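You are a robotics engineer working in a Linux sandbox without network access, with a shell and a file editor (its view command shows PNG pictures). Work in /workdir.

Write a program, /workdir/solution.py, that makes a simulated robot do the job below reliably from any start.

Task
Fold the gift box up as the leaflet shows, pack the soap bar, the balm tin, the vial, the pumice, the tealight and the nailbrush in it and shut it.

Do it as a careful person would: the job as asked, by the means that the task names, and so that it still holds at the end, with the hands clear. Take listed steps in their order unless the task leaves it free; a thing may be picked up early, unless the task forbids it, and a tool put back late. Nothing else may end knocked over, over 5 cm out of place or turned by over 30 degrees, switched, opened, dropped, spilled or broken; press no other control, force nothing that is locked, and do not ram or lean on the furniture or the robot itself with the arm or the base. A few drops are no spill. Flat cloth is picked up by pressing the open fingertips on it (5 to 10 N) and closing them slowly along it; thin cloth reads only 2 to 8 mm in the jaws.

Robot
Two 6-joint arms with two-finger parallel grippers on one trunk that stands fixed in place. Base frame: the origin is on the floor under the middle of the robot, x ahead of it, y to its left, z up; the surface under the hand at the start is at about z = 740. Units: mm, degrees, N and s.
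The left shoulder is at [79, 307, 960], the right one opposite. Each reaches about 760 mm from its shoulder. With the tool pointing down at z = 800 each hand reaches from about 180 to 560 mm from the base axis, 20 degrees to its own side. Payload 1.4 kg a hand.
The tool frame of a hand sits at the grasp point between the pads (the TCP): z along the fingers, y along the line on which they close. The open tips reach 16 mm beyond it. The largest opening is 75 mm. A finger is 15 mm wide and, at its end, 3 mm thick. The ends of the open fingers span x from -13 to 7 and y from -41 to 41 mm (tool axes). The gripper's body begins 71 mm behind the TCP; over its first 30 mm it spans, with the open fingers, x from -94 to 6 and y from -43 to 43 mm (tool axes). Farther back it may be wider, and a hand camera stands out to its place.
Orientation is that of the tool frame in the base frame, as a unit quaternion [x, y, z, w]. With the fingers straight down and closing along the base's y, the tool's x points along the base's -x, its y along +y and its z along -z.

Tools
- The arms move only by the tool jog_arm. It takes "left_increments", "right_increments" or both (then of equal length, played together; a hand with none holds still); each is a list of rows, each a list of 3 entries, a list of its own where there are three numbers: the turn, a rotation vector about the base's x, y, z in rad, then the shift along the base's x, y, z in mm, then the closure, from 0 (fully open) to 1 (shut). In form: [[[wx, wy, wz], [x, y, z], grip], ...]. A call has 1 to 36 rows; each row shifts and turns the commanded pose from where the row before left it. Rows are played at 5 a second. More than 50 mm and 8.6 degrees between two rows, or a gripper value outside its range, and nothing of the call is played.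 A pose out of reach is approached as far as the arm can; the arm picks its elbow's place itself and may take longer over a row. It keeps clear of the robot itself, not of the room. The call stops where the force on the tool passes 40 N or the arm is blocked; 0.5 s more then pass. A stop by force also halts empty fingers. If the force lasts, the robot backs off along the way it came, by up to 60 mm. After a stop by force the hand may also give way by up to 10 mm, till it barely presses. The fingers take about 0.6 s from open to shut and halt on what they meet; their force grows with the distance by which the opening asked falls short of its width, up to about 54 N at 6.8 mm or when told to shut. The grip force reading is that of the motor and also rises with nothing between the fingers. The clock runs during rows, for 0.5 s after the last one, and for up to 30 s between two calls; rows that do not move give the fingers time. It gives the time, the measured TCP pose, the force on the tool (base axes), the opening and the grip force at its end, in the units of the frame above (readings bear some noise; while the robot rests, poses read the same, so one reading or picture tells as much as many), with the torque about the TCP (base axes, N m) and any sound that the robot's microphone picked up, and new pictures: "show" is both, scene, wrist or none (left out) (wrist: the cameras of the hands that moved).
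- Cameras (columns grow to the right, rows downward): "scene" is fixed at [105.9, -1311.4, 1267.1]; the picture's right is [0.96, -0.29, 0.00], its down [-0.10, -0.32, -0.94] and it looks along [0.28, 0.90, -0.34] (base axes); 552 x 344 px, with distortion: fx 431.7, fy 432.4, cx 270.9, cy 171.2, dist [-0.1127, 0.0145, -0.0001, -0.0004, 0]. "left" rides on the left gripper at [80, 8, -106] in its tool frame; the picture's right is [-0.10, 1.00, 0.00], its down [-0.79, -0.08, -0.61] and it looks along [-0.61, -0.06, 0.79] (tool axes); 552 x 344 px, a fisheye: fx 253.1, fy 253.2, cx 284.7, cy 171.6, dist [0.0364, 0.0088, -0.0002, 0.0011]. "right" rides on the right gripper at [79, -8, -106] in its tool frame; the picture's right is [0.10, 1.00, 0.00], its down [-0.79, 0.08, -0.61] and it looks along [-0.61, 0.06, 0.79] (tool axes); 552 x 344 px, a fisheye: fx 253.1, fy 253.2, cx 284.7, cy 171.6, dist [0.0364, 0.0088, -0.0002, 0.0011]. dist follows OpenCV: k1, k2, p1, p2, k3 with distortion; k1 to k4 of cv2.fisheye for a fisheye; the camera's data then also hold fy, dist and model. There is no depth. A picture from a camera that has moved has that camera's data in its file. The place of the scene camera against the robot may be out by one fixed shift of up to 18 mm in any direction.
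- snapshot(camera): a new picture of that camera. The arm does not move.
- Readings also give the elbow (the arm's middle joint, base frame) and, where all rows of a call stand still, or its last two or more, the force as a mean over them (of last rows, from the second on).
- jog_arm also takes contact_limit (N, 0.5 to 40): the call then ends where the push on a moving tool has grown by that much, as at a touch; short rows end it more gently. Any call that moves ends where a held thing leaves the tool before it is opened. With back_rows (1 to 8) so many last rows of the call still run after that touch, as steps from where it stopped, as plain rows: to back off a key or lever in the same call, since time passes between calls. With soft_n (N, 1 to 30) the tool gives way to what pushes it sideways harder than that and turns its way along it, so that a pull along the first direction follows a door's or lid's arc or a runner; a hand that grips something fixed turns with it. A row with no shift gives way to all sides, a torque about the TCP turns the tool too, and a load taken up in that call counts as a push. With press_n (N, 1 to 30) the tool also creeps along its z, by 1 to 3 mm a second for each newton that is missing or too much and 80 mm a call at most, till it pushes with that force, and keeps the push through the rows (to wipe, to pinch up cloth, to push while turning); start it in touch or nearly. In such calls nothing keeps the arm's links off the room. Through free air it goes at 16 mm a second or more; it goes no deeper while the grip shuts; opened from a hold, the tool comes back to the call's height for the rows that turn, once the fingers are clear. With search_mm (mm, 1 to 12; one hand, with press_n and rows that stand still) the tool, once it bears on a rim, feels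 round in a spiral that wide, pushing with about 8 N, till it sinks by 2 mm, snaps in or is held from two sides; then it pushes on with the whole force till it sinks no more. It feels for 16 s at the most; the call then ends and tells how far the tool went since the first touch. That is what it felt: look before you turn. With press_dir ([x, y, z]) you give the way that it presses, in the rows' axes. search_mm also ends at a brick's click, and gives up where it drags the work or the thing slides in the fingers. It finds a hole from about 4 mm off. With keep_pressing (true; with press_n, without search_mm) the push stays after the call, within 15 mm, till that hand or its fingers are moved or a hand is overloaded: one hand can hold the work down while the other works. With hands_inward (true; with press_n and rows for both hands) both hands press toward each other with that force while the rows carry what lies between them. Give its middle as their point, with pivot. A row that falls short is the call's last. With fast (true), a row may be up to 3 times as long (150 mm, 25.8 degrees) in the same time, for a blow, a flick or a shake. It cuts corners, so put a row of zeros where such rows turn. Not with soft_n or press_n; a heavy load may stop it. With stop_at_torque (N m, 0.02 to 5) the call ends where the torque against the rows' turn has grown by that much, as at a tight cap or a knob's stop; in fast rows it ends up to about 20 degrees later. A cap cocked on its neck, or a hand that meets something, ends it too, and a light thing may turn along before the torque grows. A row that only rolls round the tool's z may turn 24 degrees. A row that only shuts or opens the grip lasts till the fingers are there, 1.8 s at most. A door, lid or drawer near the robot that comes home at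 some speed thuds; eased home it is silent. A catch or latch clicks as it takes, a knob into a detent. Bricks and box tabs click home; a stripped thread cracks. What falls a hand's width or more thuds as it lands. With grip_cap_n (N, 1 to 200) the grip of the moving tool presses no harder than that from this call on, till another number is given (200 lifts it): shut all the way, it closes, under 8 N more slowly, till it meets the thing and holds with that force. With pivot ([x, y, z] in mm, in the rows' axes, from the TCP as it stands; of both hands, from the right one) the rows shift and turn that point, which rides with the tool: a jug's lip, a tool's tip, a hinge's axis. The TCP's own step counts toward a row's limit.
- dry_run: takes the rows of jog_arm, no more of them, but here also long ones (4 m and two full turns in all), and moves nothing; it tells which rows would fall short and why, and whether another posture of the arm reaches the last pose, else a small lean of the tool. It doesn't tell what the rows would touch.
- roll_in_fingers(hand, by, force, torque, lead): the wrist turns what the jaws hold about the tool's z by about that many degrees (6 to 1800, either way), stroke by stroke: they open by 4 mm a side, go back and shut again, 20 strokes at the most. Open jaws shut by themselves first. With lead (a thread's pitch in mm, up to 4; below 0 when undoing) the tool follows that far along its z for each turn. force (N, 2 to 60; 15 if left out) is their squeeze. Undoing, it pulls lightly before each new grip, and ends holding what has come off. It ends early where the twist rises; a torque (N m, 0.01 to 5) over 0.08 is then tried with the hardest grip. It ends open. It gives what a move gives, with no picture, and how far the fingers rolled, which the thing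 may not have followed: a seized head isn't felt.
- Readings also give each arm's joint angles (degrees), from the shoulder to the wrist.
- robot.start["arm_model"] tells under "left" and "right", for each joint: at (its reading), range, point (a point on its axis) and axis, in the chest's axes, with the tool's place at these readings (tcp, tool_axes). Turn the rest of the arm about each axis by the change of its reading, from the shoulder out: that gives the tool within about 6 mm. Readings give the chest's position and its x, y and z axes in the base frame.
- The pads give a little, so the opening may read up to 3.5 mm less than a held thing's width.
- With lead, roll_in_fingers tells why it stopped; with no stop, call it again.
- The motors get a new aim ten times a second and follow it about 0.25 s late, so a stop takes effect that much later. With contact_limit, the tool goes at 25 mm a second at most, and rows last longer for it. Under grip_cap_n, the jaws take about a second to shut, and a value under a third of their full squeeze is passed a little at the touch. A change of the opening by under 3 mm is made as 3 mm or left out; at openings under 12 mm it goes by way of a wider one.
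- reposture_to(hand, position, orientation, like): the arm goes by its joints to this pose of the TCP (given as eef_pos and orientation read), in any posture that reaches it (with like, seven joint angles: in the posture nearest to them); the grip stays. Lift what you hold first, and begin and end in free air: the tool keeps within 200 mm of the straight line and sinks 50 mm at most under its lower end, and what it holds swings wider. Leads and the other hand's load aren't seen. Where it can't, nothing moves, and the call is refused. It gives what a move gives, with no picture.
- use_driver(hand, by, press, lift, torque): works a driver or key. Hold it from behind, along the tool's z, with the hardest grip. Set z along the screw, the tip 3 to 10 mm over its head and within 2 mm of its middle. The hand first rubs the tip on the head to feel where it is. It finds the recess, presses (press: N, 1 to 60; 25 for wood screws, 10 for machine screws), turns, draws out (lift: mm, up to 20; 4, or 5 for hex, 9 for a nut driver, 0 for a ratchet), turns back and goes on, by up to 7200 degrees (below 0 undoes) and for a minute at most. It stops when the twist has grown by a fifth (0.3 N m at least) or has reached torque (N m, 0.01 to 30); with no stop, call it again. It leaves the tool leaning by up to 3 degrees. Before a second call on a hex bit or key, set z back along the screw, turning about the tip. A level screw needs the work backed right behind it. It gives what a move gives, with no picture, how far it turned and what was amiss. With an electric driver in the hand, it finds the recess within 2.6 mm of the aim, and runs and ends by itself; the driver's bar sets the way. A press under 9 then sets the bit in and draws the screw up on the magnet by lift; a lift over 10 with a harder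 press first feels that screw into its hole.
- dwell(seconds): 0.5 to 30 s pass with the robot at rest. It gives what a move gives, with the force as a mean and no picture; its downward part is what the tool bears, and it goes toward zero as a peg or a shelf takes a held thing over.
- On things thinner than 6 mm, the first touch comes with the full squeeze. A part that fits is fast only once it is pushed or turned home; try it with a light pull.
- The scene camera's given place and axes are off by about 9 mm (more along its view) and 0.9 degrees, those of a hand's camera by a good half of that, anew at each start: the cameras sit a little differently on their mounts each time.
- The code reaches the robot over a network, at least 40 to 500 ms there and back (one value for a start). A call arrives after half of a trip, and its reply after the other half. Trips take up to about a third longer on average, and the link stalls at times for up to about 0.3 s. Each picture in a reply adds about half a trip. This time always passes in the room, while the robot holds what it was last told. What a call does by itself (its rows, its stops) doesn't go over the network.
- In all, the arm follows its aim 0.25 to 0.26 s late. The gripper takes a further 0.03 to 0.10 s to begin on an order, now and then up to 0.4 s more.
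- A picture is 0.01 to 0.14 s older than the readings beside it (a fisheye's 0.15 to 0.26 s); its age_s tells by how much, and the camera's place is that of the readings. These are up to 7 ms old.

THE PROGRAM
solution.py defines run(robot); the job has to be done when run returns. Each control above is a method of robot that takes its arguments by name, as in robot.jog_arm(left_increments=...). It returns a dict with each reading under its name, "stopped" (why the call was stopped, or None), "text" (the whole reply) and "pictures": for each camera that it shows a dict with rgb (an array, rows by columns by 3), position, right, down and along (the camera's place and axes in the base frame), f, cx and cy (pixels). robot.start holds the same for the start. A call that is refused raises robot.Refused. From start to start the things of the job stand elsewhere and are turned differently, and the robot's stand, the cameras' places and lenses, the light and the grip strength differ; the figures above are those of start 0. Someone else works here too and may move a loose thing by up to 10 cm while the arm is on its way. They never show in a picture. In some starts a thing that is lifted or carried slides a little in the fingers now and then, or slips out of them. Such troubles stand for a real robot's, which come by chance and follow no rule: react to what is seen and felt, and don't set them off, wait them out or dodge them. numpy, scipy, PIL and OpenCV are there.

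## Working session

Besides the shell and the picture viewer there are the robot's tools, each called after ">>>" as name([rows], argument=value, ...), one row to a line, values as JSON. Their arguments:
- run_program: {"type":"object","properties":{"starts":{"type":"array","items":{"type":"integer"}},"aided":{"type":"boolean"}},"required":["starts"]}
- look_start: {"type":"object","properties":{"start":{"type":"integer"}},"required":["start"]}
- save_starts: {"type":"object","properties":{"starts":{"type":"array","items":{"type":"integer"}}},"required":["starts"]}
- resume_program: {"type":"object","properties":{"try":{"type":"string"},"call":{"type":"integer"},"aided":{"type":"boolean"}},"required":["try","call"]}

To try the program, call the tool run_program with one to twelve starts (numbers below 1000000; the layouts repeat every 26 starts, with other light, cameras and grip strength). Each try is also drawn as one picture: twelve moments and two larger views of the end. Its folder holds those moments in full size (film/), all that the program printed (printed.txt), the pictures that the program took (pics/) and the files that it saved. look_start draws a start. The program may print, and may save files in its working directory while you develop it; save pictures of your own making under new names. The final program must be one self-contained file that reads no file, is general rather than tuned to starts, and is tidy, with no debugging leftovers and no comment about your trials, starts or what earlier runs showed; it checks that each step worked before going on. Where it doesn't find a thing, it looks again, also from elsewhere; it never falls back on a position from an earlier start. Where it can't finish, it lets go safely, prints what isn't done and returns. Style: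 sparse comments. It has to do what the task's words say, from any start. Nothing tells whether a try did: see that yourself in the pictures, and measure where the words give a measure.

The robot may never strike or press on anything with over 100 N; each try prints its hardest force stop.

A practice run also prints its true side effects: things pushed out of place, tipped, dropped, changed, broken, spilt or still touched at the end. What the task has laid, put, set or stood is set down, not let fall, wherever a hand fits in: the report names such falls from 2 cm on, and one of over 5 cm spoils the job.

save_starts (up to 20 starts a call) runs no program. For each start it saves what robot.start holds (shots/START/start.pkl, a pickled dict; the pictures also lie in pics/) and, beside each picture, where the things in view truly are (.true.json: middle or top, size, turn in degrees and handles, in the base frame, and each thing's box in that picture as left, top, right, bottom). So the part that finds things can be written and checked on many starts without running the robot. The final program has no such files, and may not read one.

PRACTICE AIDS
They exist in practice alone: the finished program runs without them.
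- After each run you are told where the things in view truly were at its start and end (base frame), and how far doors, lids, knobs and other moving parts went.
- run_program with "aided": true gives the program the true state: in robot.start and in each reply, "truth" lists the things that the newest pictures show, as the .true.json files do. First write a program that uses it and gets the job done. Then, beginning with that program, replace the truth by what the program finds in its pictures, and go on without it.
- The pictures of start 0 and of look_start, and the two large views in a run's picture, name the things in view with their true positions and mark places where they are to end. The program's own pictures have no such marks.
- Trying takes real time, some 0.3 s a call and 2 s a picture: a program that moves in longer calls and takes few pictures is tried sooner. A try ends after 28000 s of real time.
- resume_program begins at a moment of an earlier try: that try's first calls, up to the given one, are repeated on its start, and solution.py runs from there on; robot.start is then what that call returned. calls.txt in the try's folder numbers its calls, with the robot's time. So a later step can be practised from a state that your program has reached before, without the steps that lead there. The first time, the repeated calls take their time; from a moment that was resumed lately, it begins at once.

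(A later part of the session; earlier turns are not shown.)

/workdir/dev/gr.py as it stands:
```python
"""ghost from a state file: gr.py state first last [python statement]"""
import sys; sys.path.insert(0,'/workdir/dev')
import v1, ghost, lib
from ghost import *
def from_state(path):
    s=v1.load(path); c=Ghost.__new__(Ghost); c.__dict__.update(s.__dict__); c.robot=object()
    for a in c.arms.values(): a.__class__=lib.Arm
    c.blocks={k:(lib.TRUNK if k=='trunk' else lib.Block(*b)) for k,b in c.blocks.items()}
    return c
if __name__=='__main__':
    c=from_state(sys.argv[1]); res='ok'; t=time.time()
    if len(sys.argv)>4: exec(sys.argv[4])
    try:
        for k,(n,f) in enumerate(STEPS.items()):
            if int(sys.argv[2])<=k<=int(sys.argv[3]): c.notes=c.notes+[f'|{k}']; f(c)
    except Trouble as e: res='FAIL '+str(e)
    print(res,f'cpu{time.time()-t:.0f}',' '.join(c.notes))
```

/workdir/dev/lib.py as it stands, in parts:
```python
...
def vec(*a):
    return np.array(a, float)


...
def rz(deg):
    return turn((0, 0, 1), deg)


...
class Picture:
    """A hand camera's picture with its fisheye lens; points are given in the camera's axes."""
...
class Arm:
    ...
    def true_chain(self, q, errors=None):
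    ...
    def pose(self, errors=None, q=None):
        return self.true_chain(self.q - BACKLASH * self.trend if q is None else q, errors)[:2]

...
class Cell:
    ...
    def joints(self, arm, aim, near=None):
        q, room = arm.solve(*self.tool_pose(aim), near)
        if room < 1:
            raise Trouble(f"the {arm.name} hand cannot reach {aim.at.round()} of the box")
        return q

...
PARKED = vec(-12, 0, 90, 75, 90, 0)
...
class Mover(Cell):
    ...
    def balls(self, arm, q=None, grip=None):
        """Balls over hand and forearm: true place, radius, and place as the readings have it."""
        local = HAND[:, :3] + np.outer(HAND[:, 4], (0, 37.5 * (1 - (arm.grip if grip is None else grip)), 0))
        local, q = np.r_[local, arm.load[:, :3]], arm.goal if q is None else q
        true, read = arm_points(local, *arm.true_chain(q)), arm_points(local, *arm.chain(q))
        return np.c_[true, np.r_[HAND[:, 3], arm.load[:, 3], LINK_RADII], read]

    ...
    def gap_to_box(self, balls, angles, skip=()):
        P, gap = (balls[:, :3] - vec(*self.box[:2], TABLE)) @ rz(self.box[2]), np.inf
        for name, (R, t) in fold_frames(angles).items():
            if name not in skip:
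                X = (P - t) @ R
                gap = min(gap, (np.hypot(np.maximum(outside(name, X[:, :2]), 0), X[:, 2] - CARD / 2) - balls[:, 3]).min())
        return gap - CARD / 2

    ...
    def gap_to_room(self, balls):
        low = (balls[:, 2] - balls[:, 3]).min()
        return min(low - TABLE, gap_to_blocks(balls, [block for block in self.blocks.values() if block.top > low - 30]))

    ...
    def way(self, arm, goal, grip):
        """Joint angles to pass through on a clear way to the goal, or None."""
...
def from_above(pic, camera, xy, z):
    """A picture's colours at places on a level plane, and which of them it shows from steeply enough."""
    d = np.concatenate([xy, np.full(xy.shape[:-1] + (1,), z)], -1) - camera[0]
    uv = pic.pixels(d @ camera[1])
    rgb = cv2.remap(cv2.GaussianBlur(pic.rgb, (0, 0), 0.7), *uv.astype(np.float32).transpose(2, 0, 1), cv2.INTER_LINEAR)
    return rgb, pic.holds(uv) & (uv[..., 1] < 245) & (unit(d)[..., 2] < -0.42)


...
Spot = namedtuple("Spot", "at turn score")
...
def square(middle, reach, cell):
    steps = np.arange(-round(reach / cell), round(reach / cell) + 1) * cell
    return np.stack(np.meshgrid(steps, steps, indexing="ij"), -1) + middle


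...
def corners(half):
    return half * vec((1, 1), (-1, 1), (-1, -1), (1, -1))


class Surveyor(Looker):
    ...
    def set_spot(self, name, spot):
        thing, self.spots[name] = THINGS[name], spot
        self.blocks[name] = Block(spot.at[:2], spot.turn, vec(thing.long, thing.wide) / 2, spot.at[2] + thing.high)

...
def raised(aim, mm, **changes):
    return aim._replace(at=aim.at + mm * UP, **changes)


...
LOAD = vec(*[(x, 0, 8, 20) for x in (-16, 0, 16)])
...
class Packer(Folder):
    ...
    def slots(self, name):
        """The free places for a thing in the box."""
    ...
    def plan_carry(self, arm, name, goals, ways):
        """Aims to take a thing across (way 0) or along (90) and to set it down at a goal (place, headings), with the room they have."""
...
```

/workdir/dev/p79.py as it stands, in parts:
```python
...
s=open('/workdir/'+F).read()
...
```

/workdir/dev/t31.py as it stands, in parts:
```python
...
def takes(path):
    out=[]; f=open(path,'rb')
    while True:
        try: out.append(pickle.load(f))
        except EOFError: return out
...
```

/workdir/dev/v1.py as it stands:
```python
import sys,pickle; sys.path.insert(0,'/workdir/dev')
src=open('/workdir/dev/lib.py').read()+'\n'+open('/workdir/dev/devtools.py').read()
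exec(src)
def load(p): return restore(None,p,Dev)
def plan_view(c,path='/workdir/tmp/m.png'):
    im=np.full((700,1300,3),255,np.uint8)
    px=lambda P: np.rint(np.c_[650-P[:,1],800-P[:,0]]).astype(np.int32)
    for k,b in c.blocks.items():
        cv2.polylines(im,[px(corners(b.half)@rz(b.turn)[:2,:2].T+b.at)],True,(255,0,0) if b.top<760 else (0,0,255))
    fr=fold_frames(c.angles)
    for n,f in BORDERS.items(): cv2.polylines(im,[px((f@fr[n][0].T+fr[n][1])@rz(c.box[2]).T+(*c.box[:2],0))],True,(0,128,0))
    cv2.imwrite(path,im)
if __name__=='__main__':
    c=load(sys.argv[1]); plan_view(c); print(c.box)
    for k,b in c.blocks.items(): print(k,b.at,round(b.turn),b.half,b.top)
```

View /workdir/tmp/m.png

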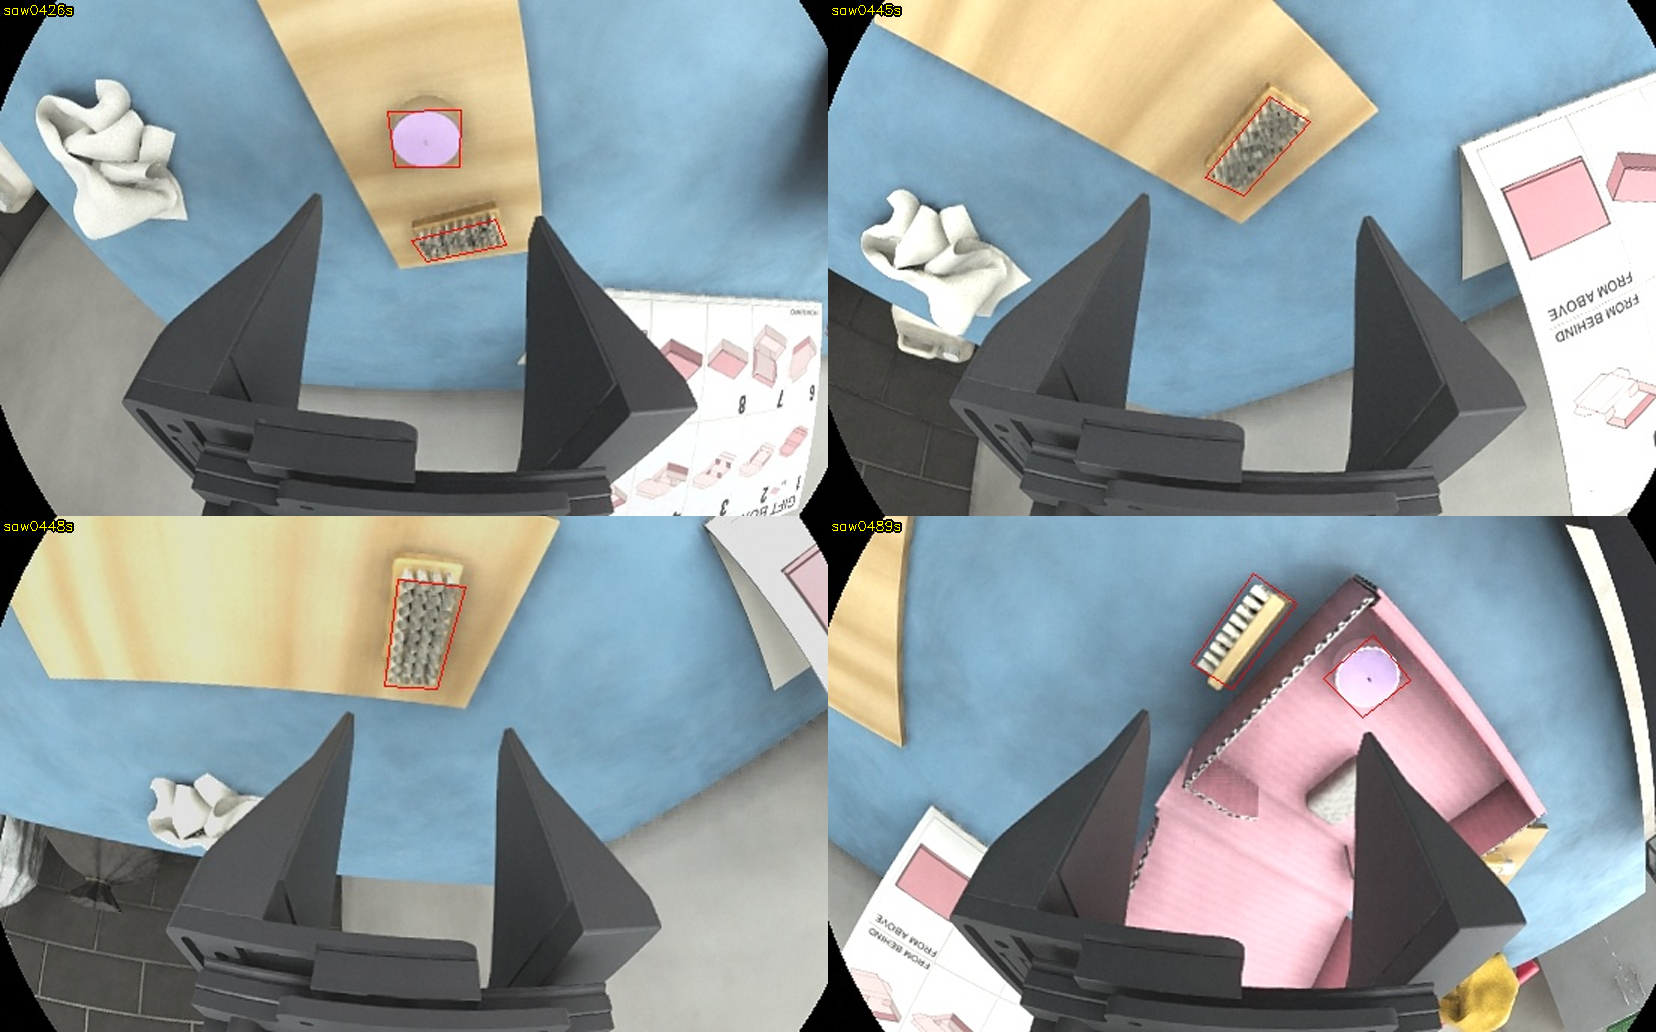

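```bash
cd /workdir; cat > dev/t60.py <<'EOF'
import sys,glob,re; sys.path.insert(0,'/workdir/dev')
from gr import *
np.set_printoptions(precision=1,suppress=True,linewidth=200)
def load_takes(p):
    out=[]
    with open(p,'rb') as f:
        while True:
            try: out.append(pickle.load(f))
            except EOFError: return out
run,side,a,b=sys.argv[1],sys.argv[2],int(sys.argv[3]),int(sys.argv[4])
c=from_state(sorted(glob.glob(run+'/0*.state'))[-1]); arm=c.arms[side]
print('errors',arm.errors,'box',c.box)
for n,rec,r in load_takes(run+'/takes.pkl'):
    if a<=n<=b:
        q=np.array(r[side+'_joint angles'])[arm.used]
        print(n,r['time'],'q',q,'cmd-q',rec[side][1]-q,'p',r[side+'_eef_pos'],'true',arm.pose(q=q)[0],'F',r[side+'_contact_force'],r[side+'_grip_width'],r['stopped'])
EOF
python dev/t60.py runs/079_start350 right 400 460; cat runs/079_start350/printed.txt | head -20; ls runs/079_start350/film | head -20
```

```text
errors [  0.1   0.5  -0.7  -6.1  -0.8  -3.    0.   -0.   -0.6  -0.4  -0.2 -18.1  -7.6   2.3   0.6  -0.   -0.4  -9.2   1.3   8.5] box [338.7   0.3  -1.5]
400 965.0 q [-12.3  40.2  77.7  69.   90.4   4.3] cmd-q [-0.  -0.3  0.8 -0.7  0.2 -0. ] p [414.8, -375.1, 866.9] true [ 421.6 -387.   866.4] F [0.5, 0.7, 0.0] 74.7 None
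402 970.9 q [ -10.    33.4   94.8   61.1   80.4 -101.2] cmd-q [ 0.1 -0.5  0.6 -0.4 -0.1 -0.4] p [415.3, -377.9, 832.5] true [ 427.3 -386.4  836.9] F [0.9, 0.2, -0.7] 59.6 None
403 972.8 q [ -10.    33.4   94.8   61.1   80.4 -101.2] cmd-q [ 0.1 -0.5  0.6 -0.4 -0.1 -0.4] p [415.3, -377.9, 832.5] true [ 427.3 -386.4  836.9] F [0.8, -0.5, -0.5] 59.6 None
405 976.1 q [  -9.7   37.5   98.9   53.2   80.4 -101.2] cmd-q [-0.2  0.1  0.4 -0.5 -0.1 -0.4] p [413.2, -375.7, 790.2] true [ 425.  -384.3  794. ] F [-0.3, 0.3, 1.0] 59.6 None
406 976.9 q [  -9.8   37.6   99.    52.9   80.6 -101.3] cmd-q [-0.3 -0.2  0.5 -0.4 -0.1 -0.4] p [413.3, -376.9, 789.5] true [ 425.2 -385.6  793.1] F [4.6, -0.2, -0.9] 59.6 None
407 977.8 q [  -9.9   37.6   99.1   52.8   80.5 -101.4] cmd-q [-0.3 -0.5  0.4 -0.3  0.  -0.4] p [413.1, -377.2, 788.8] true [ 424.9 -385.9  792.7] F [1.5, -0.3, -0.7] 59.6 None
408 978.6 q [ -10.    37.4   99.2   52.7   80.5 -101.4] cmd-q [-0.3 -0.6  0.3 -0.   0.1 -0.4] p [413.2, -377.8, 790.0] true [ 425.1 -386.7  793.6] F [3.3, -1.0, -0.5] 59.6 None
409 980.5 q [ -10.1   40.6  100.7   48.1   80.5 -101.5] cmd-q [-0.1  0.4  0.3 -0.4  0.1 -0.2] p [412.0, -377.8, 762.9] true [ 424.4 -387.4  767.3] F [0.3, 0.7, 0.8] 59.6 None
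410 984.3 q [ -10.1   40.7  100.7   47.9   80.6 -101.8] cmd-q [-0.1  0.3  0.3 -0.2  0.   0.1] p [412.9, -378.2, 762.8] true [ 425.1 -387.8  766.7] F [-0.6, 0.2, 0.3] 35.5 None
411 986.0 q [  -9.9   33.9   96.8   58.6   80.6 -101.5] cmd-q [-0.4 -0.3 -0.6  0.6  0.  -0.3] p [413.4, -377.0, 821.9] true [ 424.9 -385.9  825.7] F [4.3, -1.2, -1.3] 35.5 None
412 989.7 q [41.5 43.7 74.  61.  96.6 45.4] cmd-q [-0.1  0.8 -1.   0.7  0.6  0.1] p [368.3, -11.6, 846.6] true [368.2   0.8 847.3] F [-1.9, -2.4, -0.7] 35.5 None
413 991.8 q [41.4 48.2 79.  51.5 96.6 45.4] cmd-q [ 0.1  0.5 -0.  -0.1  0.6  0.2] p [369.1, -11.4, 792.2] true [369.9   0.4 792.7] F [0.1, 0.7, -0.2] 35.5 None
414 992.6 q [41.4 48.8 78.6 51.8 97.3 45.4] cmd-q [ 0.   0.1  0.1 -0.2  0.2  0.1] p [369.7, -13.5, 789.1] true [370.8  -1.6 789.7] F [-1.7, -1.1, 0.2] 35.5 None
415 993.5 q [41.3 48.8 79.  51.4 97.2 45.4] cmd-q [ 0.  -0.2 -0.2  0.1 -0.1  0.1] p [369.7, -13.7, 788.2] true [370.6  -2.4 788.1] F [-3.7, -2.3, -0.6] 35.5 None
416 994.4 q [41.4 48.8 78.6 51.9 97.2 45.4] cmd-q [-0.1 -0.5 -0.  -0.1 -0.3  0.1] p [369.7, -13.3, 789.7] true [370.3  -1.6 789.7] F [0.4, 0.0, 0.1] 35.5 None
417 996.6 q [41.4 51.8 80.6 47.4 97.  45.4] cmd-q [ 0.   0.5  0.3 -0.7 -0.1  0.2] p [367.4, -15.0, 759.5] true [367.9  -3.5 759.3] F [-2.1, -1.2, 0.6] 35.5 None
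418 998.1 q [41.4 51.8 80.5 46.9 97.  45.5] cmd-q [ 0.   0.   0.1 -0.2 -0.1  0.1] p [369.2, -12.9, 759.6] true [369.9  -1.6 759.6] F [-0.3, 0.1, -0.2] 43.7 None
419 999.8 q [41.3 48.6 79.2 51.1 96.9 45.4] cmd-q [ 0.  -0.3 -0.6  0.5 -0.   0.1] p [369.6, -13.2, 788.3] true [370.5  -1.3 788.8] F [0.5, 0.3, -0.5] 43.7 None
420 1001.2 q [41.2 44.  73.6 61.3 96.9 45.3] cmd-q [-0.  -0.1 -0.6  0.4 -0.1  0. ] p [370.5, -14.0, 846.2] true [370.6  -1.5 846.7] F [0.5, 0.9, -0.4] 43.7 None
421 1004.6 q [ 47.1  49.5  60.9  76.1  90.1 -30.6] cmd-q [ 0.1 -0.3  0.8 -0.5 -0.2 -0.3] p [353.3, -17.7, 867.7] true [353.5  -1.9 863.4] F [-5.8, -6.7, -1.0] 74.7 None
422 1006.5 q [ 47.1  49.5  60.9  76.   90.1 -30.6] cmd-q [ 0.1 -0.3  0.8 -0.4 -0.2 -0.3] p [353.6, -17.3, 867.9] true [353.7  -1.6 863.3] F [-1.8, -1.6, -0.2] 74.7 None
424 1012.7 q [-7.3 38.5 81.  52.4 90.8  4.2] cmd-q [-0.2 -0.6  0.6 -0.4 -0.1 -0.1] p [474.7, -352.3, 854.8] true [ 482.2 -361.9  860.9] F [2.3, 0.1, -0.5] 74.7 None
425 1014.6 q [-7.3 38.5 81.  52.4 90.8  4.2] cmd-q [-0.2 -0.6  0.6 -0.4 -0.1 -0.1] p [474.7, -352.2, 854.8] true [ 482.2 -361.9  860.9] F [2.0, 0.2, -0.4] 74.7 None
427 1020.2 q [ -9.   52.2  62.   71.6 100.2  85.2] cmd-q [-0.2 -0.   0.4 -0.4  0.3  0.2] p [504.8, -356.5, 832.9] true [ 510.7 -364.7  837.2] F [-7.2, 1.3, -1.1] 61.4 None
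428 1022.2 q [ -9.   52.1  62.   71.6 100.2  85.2] cmd-q [-0.2  0.1  0.4 -0.4  0.3  0.2] p [504.9, -356.8, 833.2] true [ 510.9 -364.7  838. ] F [-1.3, -0.2, -0.1] 61.4 None
430 1025.4 q [ -9.2  54.7  67.1  63.7 100.2  85.2] cmd-q [-0.2  0.1  0.7 -0.6  0.3 -0.2] p [504.2, -358.2, 790.4] true [ 510.8 -366.7  795.4] F [-4.9, 0.4, 0.3] 61.4 None
431 1027.3 q [ -9.2  57.1  69.2  59.3 100.2  85.2] cmd-q [-0.1  0.2  0.5 -0.6  0.3 -0.2] p [503.3, -358.0, 762.5] true [ 509.9 -366.8  767.6] F [0.7, -0.1, 0.4] 61.4 None
432 1031.0 q [ -9.2  56.9  69.7  58.8 100.3  85.1] cmd-q [-0.1  0.4  0.  -0.1  0.2 -0.1] p [503.4, -358.5, 762.2] true [ 509.6 -367.1  767.1] F [-1.2, -0.3, 0.9] 37.0 None
433 1032.7 q [ -9.3  52.6  64.2  69.  100.3  85. ] cmd-q [-0.1 -0.7 -0.2  0.1  0.2 -0.1] p [503.2, -358.9, 819.8] true [ 509.1 -367.3  824.5] F [-0.1, 0.0, -1.3] 36.6 None
434 1036.2 q [ 41.7  25.  104.7  49.1  96.7  45.7] cmd-q [ 0.2 -0.6  0.7 -0.3 -0.  -0.1] p [300.5, -69.5, 845.3] true [301.  -56.9 846.7] F [1.3, 1.8, -0.2] 36.6 None
435 1038.3 q [ 41.9  30.9 109.8  38.4  96.7  45.8] cmd-q [ 0.2  0.3  0.4 -0.6  0.  -0. ] p [297.8, -70.8, 791.5] true [298.7 -58.  792.4] F [0.6, -1.5, 0.1] 37.0 None
436 1040.5 q [ 42.1  35.2 112.1  32.1  96.8  45.9] cmd-q [ 0.   0.5 -0.2  0.  -0.  -0. ] p [294.7, -72.3, 758.6] true [295.7 -59.9 759.2] F [0.8, 0.2, 0.6] 37.0 None
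437 1042.0 q [ 42.1  35.4 111.5  32.5  96.8  45.9] cmd-q [ 0.  -0.   0.2 -0.4 -0.1 -0. ] p [295.8, -70.8, 759.6] true [297.2 -58.6 760. ] F [-0.7, -1.9, 0.7] 45.9 None
438 1043.7 q [ 42.   31.5 109.5  38.4  96.8  45.8] cmd-q [ 0.  -0.6  0.3 -0.5 -0.1 -0. ] p [298.3, -69.9, 789.5] true [298.7 -57.6 789.9] F [-0.6, 0.3, -0.7] 45.9 None
439 1045.2 q [ 41.8  24.7 105.1  49.2  96.7  45.7] cmd-q [-0.  -0.3 -0.2  0.1 -0.  -0.1] p [298.3, -70.9, 845.6] true [298.8 -57.9 846.9] F [-0.1, -0.2, -0.3] 45.9 None
440 1048.5 q [ 45.6  43.6  63.   79.6  90.2 -31.8] cmd-q [ 0.3  0.4 -0.6  0.4 -0.3 -0.3] p [350.3, -37.2, 904.3] true [350.9 -21.6 900. ] F [-1.5, -0.9, -0.7] 74.7 None
441 1050.5 q [ 45.6  43.6  63.   79.6  90.2 -31.8] cmd-q [ 0.3  0.4 -0.6  0.4 -0.3 -0.3] p [350.3, -37.2, 904.3] true [350.9 -21.6 900. ] F [-0.6, -0.6, -0.3] 74.7 None
443 1057.5 q [-7.  61.8 39.3 70.7 89.7 36.4] cmd-q [-0.2  0.2 -0.2 -0.3 -0.2 -0.1] p [563.5, -335.2, 853.6] true [ 568.9 -343.6  861.3] F [1.4, 0.2, 0.2] 74.7 None
444 1059.4 q [-7.  61.8 39.3 70.7 89.7 36.4] cmd-q [-0.2  0.2 -0.2 -0.3 -0.2 -0.1] p [563.5, -335.1, 853.5] true [ 568.9 -343.6  861.3] F [0.8, 0.3, -0.3] 74.7 None
446 1063.4 q [ -3.9  68.9  31.1  71.5 104.8  65.5] cmd-q [ 0.1 -1.7  3.1 -2.3  0.4  0.3] p [594.7, -340.5, 826.2] true [ 599.6 -346.9  836.1] F [6.9, -0.1, 0.7] 51.8 None
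447 1065.4 q [ -3.9  67.4  34.   69.5 104.9  65.9] cmd-q [ 0.1 -0.2  0.2 -0.3  0.3 -0.1] p [595.2, -340.9, 826.8] true [ 600.2 -347.1  836.9] F [-0.4, 0.2, -0.2] 51.8 None
449 1068.5 q [ -4.4  70.5  37.4  63.2 105.   65.4] cmd-q [-0.2  0.4 -0.4 -0.1 -0.  -0.5] p [598.6, -346.4, 784.9] true [ 603.6 -353.2  794.8] F [-7.4, 0.1, 0.6] 51.8 None
450 1069.4 q [ -4.4  71.3  35.3  64.2 105.   64.9] cmd-q [-0.2 -0.3  1.1 -0.9 -0.2 -0.2] p [600.9, -346.5, 787.0] true [ 606.  -353.5  797.2] F [3.0, 0.6, 0.7] 51.8 None
451 1071.3 q [ -4.4  71.5  40.7  58.5 105.   64.9] cmd-q [-0.1  0.9 -0.1 -0.4 -0.2 -0.2] p [598.8, -346.4, 762.1] true [ 604.6 -353.6  771.9] F [-1.5, 0.0, 1.5] 52.2 None
452 1075.2 q [ -4.4  71.4  41.1  58.1 105.1  64.7] cmd-q [-0.1  1.  -0.5  0.  -0.3  0. ] p [599.0, -346.4, 760.9] true [ 604.5 -354.   771.1] F [-2.1, 0.2, 1.7] 27.4 None
453 1076.8 q [ -4.5  73.   29.1  72.  104.9  64.7] cmd-q [-0.1 -1.9 -0.5 -0.8 -0.1 -0.1] p [589.1, -346.3, 799.0] true [ 594.3 -353.2  807.3] F [5.2, -0.1, -1.4] 27.4 None
454 1080.7 q [ 35.9  22.9 112.2  32.3  95.3  37.5] cmd-q [ 0.2  0.1 -3.8  1.4  0.1  0.3] p [342.5, -81.7, 827.8] true [344.8 -71.2 834.4] F [-3.7, -2.6, -2.0] 27.4 stopped in row 13 (right hand): the arm was blocked; the commanded pose is now the measured one
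455 1081.5 q [ 35.9  22.8 112.5  33.   95.9  37.6] cmd-q [ 0.2  0.2 -4.1  0.7 -0.5  0.2] p [339.4, -85.9, 826.8] true [342.1 -75.3 833.1] F [-5.1, -3.8, -1.3] 27.4 None
456 1082.4 q [ 36.   22.8 113.5  33.   96.1  37.6] cmd-q [-0.1  0.  -1.  -0.  -0.2  0. ] p [334.4, -89.6, 823.5] true [336.8 -79.1 828.6] F [-3.3, -3.4, -1.1] 27.4 None
457 1083.9 q [ 35.8  22.8 112.8  33.1  95.9  37.5] cmd-q [ 0.1  0.  -0.3 -0.1 -0.   0.1] p [338.3, -87.5, 826.0] true [340.6 -77.3 831.7] F [-0.3, -0.4, -0.4] 43.7 None
458 1085.8 q [ 36.1  18.6 110.8  39.   95.9  37.6] cmd-q [ 0.2 -0.1 -0.5  0.2  0.1  0.4] p [334.3, -88.6, 856.8] true [336.1 -77.5 862.8] F [0.4, 0.1, 0.1] 43.7 None
459 1088.3 q [ 33.1  10.8 110.4  47.   95.4  34.9] cmd-q [-0.2 -0.2 -0.5  0.3 -0.7 -0.3] p [326.2, -115.1, 899.3] true [ 329.2 -105.1  906. ] F [0.2, 0.2, -1.5] 43.7 None
460 1090.4 q [37.  35.2 84.8 66.3 90.3  1.5] cmd-q [ 0.1  0.5 -0.2  0.  -0.5 -0.2] p [334.5, -92.8, 870.8] true [337.7 -81.3 867.5] F [-0.4, -2.4, -0.3] 75.1 None
  c456 TROUBLE a move was stopped: stopped in row 13 (right hand): the arm was blocked; the commanded pose is now the measured one
  c499 TROUBLE a move was stopped: stopped in row 5 (right hand): the force on the tool passed its limit at 45 N (the readings are from after the stop); the 
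  c514 TROUBLE the right hand does not feel the nailbrush between its fingers
  c534 TROUBLE the right hand does not feel the nailbrush between its fingers
  c547 TROUBLE the right hand does not feel the nailbrush between its fingers
FAILED at 9 Trouble('the right hand does not feel the nailbrush between its fingers')
0:c77t153 1:c128t281 2:c242t562 3:c257t600 4:c290t666 5:c303t701 6:c336t781 7:c376t895 8:c397t957
00_0s.png
01_41s.png
02_93s.png
03_143s.png
04_200s.png
05_286s.png
06_447s.png
07_632s.png
08_786s.png
09_922s.png
10_1136s.png
11_1270s.png
```

```bash
cd /workdir; cat dev/v1.py | head -30; cat > dev/t61.py <<'EOF'
import sys,glob,re; sys.path.insert(0,'/workdir/dev')
from gr import *
import cv2
ims=[]
for n in sys.argv[2:]:
    pic,cam,box,T,tb,spots=pickle.load(open(f'{sys.argv[1]}/saw{int(n):04d}s.pkl','rb'))
    p=lib.Picture.__new__(lib.Picture); p.__dict__.update(pic[1]); p.rgb=p.rgb.astype(np.float32)
    G=square(vec(540,-350),130,0.5)
    rgb,shown=from_above(p,cam,G,748)
    im=np.clip(rgb[:,:,::-1],0,255).astype(np.uint8).copy()
    P=corners(vec(130,60))@rz(13)[:2,:2].T+(500+8,-360-5)
    cv2.polylines(im,[np.rint((P-G[0,0])[:,::-1]*2).astype(np.int32)],True,(0,0,255))
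    P=corners(vec(31,14))@rz(109)[:2,:2].T+(583+8,-342-5)
    cv2.polylines(im,[np.rint((P-G[0,0])[:,::-1]*2).astype(np.int32)],True,(0,0,255))
    print(n,cam[0],{k:v['centre'] for k,v in T.items()})
    ims.append(im)
cv2.imwrite('tmp/m.png',np.hstack(ims))
EOF
python dev/t61.py runs/079_start350 426 445 448
```

```text
import sys,pickle; sys.path.insert(0,'/workdir/dev')
src=open('/workdir/dev/lib.py').read()+'\n'+open('/workdir/dev/devtools.py').read()
exec(src)
def load(p): return restore(None,p,Dev)
def plan_view(c,path='/workdir/tmp/m.png'):
    im=np.full((700,1300,3),255,np.uint8)
    px=lambda P: np.rint(np.c_[650-P[:,1],800-P[:,0]]).astype(np.int32)
    for k,b in c.blocks.items():
        cv2.polylines(im,[px(corners(b.half)@rz(b.turn)[:2,:2].T+b.at)],True,(255,0,0) if b.top<760 else (0,0,255))
    fr=fold_frames(c.angles)
    for n,f in BORDERS.items(): cv2.polylines(im,[px((f@fr[n][0].T+fr[n][1])@rz(c.box[2]).T+(*c.box[:2],0))],True,(0,128,0))
    cv2.imwrite(path,im)
if __name__=='__main__':
    c=load(sys.argv[1]); plan_view(c); print(c.box)
    for k,b in c.blocks.items(): print(k,b.at,round(b.turn),b.half,b.top)
426 [ 389. -353.  938.] {'soap bar': [463.0, 321.0, 757.0], 'balm tin': [399.0, 266.0, 757.0], 'vial': [334.0, 211.0, 757.0], 'pumice': [361.0, 0.0, 752.0], 'tealight': [500.0, -360.0, 756.0], 'nailbrush': [583.0, -342.0, 757.0]}
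445 [ 488. -301.  940.] {'soap bar': [463.0, 321.0, 757.0], 'balm tin': [399.0, 266.0, 757.0], 'vial': [334.0, 211.0, 757.0], 'pumice': [361.0, 0.0, 752.0], 'tealight': [290.0, -58.0, 751.0], 'nailbrush': [583.0, -342.0, 757.0]}
448 [ 548. -262.  903.] {'soap bar': [463.0, 321.0, 757.0], 'balm tin': [399.0, 266.0, 757.0], 'vial': [334.0, 211.0, 757.0], 'pumice': [361.0, 0.0, 752.0], 'tealight': [290.0, -58.0, 751.0], 'nailbrush': [583.0, -342.0, 757.0]}
```

View /workdir/tmp/m.png

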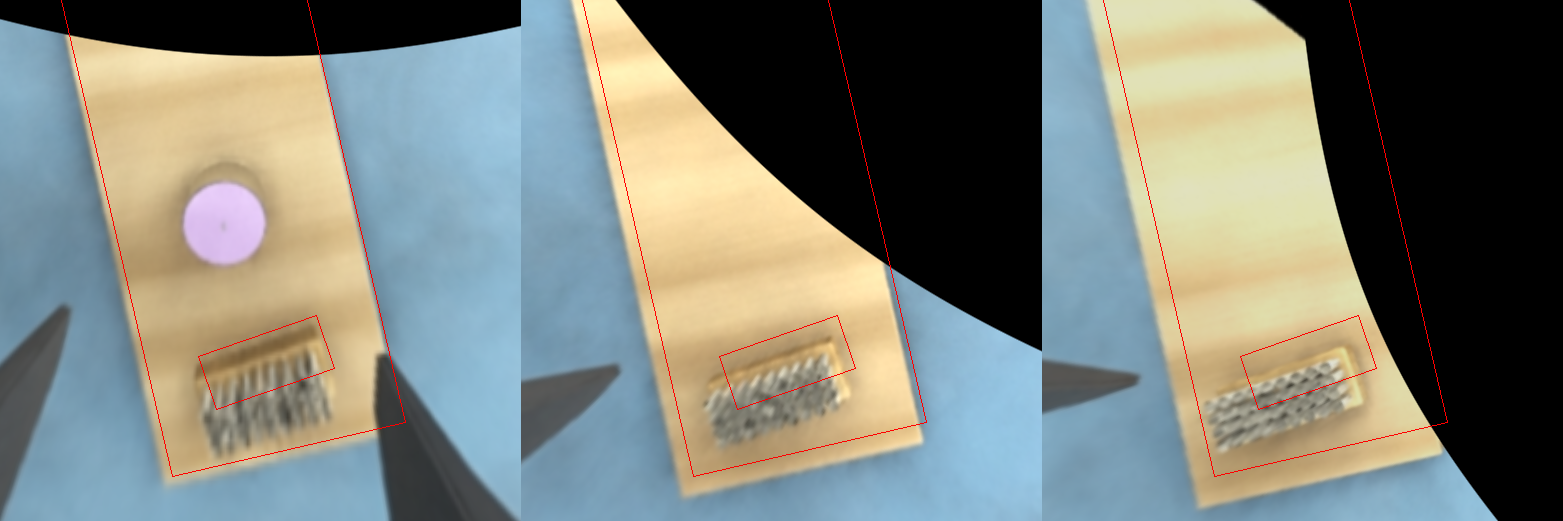

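```bash
cd /workdir; cat > dev/t62.py <<'EOF'
import sys,glob,re; sys.path.insert(0,'/workdir/dev')
from gr import *
np.set_printoptions(precision=1,suppress=True,linewidth=200)
def load_takes(p):
    out=[]
    with open(p,'rb') as f:
        while True:
            try: out.append(pickle.load(f))
            except EOFError: return out
run='runs/079_start350'
c=from_state(run+'/08.state'); arm=c.right
T={n:(rec,r) for n,rec,r in load_takes(run+'/takes.pkl')}
c.box=vec(337,-3,-2); c.angles.update(back=35,lid=7)
c.packed={'pumice':vec(34,0,3),'tealight':vec(-34,-56,3)}
c.set_spot('pumice',Spot(vec(368,-4,743),-2,1)); c.set_spot('tealight',Spot(vec(296,-62,743),0,1)); c.set_spot('nailbrush',Spot(vec(605,-354,748),109,1))
c.left.goal=c.left.q=PARKED; c.left.exit=[]
room,take,put=c.plan_carry(arm,'nailbrush',[(s,(0,)) for s in c.slots('nailbrush')],(0,))
arm.goal=arm.q=c.joints(arm,raised(take,60)); arm.grip=1.0; arm.load=LOAD; del c.blocks['nailbrush']
goal=c.joints(arm,raised(put,85)); print(arm.goal,goal,T[453][0]['right'][1])
path=[arm.goal]+c.way(arm,goal,1.0)
print(np.array(path))
true={**c.angles,'back':31,'lid':14}
for a,b in zip(path,path[1:]):
    for t in np.linspace(0,1,9)[1:]:
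        q=a+(b-a)*t; B=c.balls(arm,q,1.0); B2=c.balls(arm,q,1-27/75)
        print(q,arm.true_chain(q)[0],round(c.gap_to_box(B,c.angles),1),round(c.gap_to_box(B2,c.angles),1),round(c.gap_to_box(B2,true),1),round(c.gap_to_room(B)))
print(c.angles)
EOF
python dev/t62.py
```

```text
[ -1.2  61.4  48.9  57.  114.9  66.5] [ 39.   18.  118.2  21.5 102.9  38.9] [ -4.6  71.1  28.6  71.2 104.8  64.6]
[[ -1.2  61.4  48.9  57.  114.9  66.5]
 [ -1.2  61.4  48.9  57.  114.9  66.5]
 [ 19.   18.  118.2  21.5 102.9  38.9]
 [ 39.   18.  118.2  21.5 102.9  38.9]]
[ -1.2  61.4  48.9  57.  114.9  66.5] [ 602.2 -349.8  829.2] 97.5 97.5 97.7 54
[ -1.2  61.4  48.9  57.  114.9  66.5] [ 602.2 -349.8  829.2] 97.5 97.5 97.7 54
[ -1.2  61.4  48.9  57.  114.9  66.5] [ 602.2 -349.8  829.2] 97.5 97.5 97.7 54
[ -1.2  61.4  48.9  57.  114.9  66.5] [ 602.2 -349.8  829.2] 97.5 97.5 97.7 54
[ -1.2  61.4  48.9  57.  114.9  66.5] [ 602.2 -349.8  829.2] 97.5 97.5 97.7 54
[ -1.2  61.4  48.9  57.  114.9  66.5] [ 602.2 -349.8  829.2] 97.5 97.5 97.7 54
[ -1.2  61.4  48.9  57.  114.9  66.5] [ 602.2 -349.8  829.2] 97.5 97.5 97.7 54
[ -1.2  61.4  48.9  57.  114.9  66.5] [ 602.2 -349.8  829.2] 97.5 97.5 97.7 54
[  1.4  55.9  57.6  52.6 113.4  63. ] [ 591.5 -321.9  836.4] 76.4 76.4 76.9 62
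[  3.9  50.5  66.3  48.2 111.9  59.6] [ 576.8 -295.5  842.6] 63.7 63.7 62.6 68
[  6.4  45.1  74.9  43.7 110.4  56.1] [ 558.3 -270.7  847.5] 64.5 64.5 63.1 73
[  8.9  39.7  83.6  39.3 108.9  52.7] [ 536.4 -248.1  851.2] 76.5 76.5 75.7 76
[ 11.5  34.2  92.2  34.8 107.4  49.2] [ 511.4 -227.9  853.4] 72.5 72.5 71.2 79
[ 14.   28.8 100.9  30.4 105.9  45.8] [ 483.7 -210.4  854.2] 70.9 68.5 67.3 79
[ 16.5  23.4 109.6  26.  104.4  42.3] [ 453.8 -195.9  853.3] 59.3 59.3 59.1 79
[ 19.   18.  118.2  21.5 102.9  38.9] [ 422.  -184.4  850.9] 45.0 45.0 45.0 76
[ 21.5  18.  118.2  21.5 102.9  38.9] [ 416.4 -167.9  850.7] 28.5 28.5 28.5 76
[ 24.   18.  118.2  21.5 102.9  38.9] [ 410.1 -151.6  850.4] 26.0 26.0 26.0 76
[ 26.5  18.  118.2  21.5 102.9  38.9] [ 403.  -135.6  850.2] 26.8 26.8 26.8 75
[ 29.   18.  118.2  21.5 102.9  38.9] [ 395.3 -119.9  850. ] 23.0 23.0 23.0 75
[ 31.5  18.  118.2  21.5 102.9  38.9] [ 386.9 -104.6  849.8] 23.6 23.6 23.6 75
[ 34.   18.  118.2  21.5 102.9  38.9] [377.8 -89.6 849.6] 28.5 28.5 28.5 75
[ 36.5  18.  118.2  21.5 102.9  38.9] [368.1 -75.1 849.4] 36.2 36.2 36.2 75
[ 39.   18.  118.2  21.5 102.9  38.9] [357.7 -61.  849.2] 45.6 45.6 45.6 72
{'front': np.float64(89.10516516155012), 'top': 90, 'inner': 90, 'back': 35, 'lid': 7, 'flap': np.float64(82.37661282003003), 'sideL': 89.0, 'fearL': 90, 'bearL': 89.98, 'wingL': np.float64(87.15741360454354), 'sideR': 89.0, 'fearR': 90, 'bearR': 89.98, 'wingR': np.float64(87.16581321414941)}
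```

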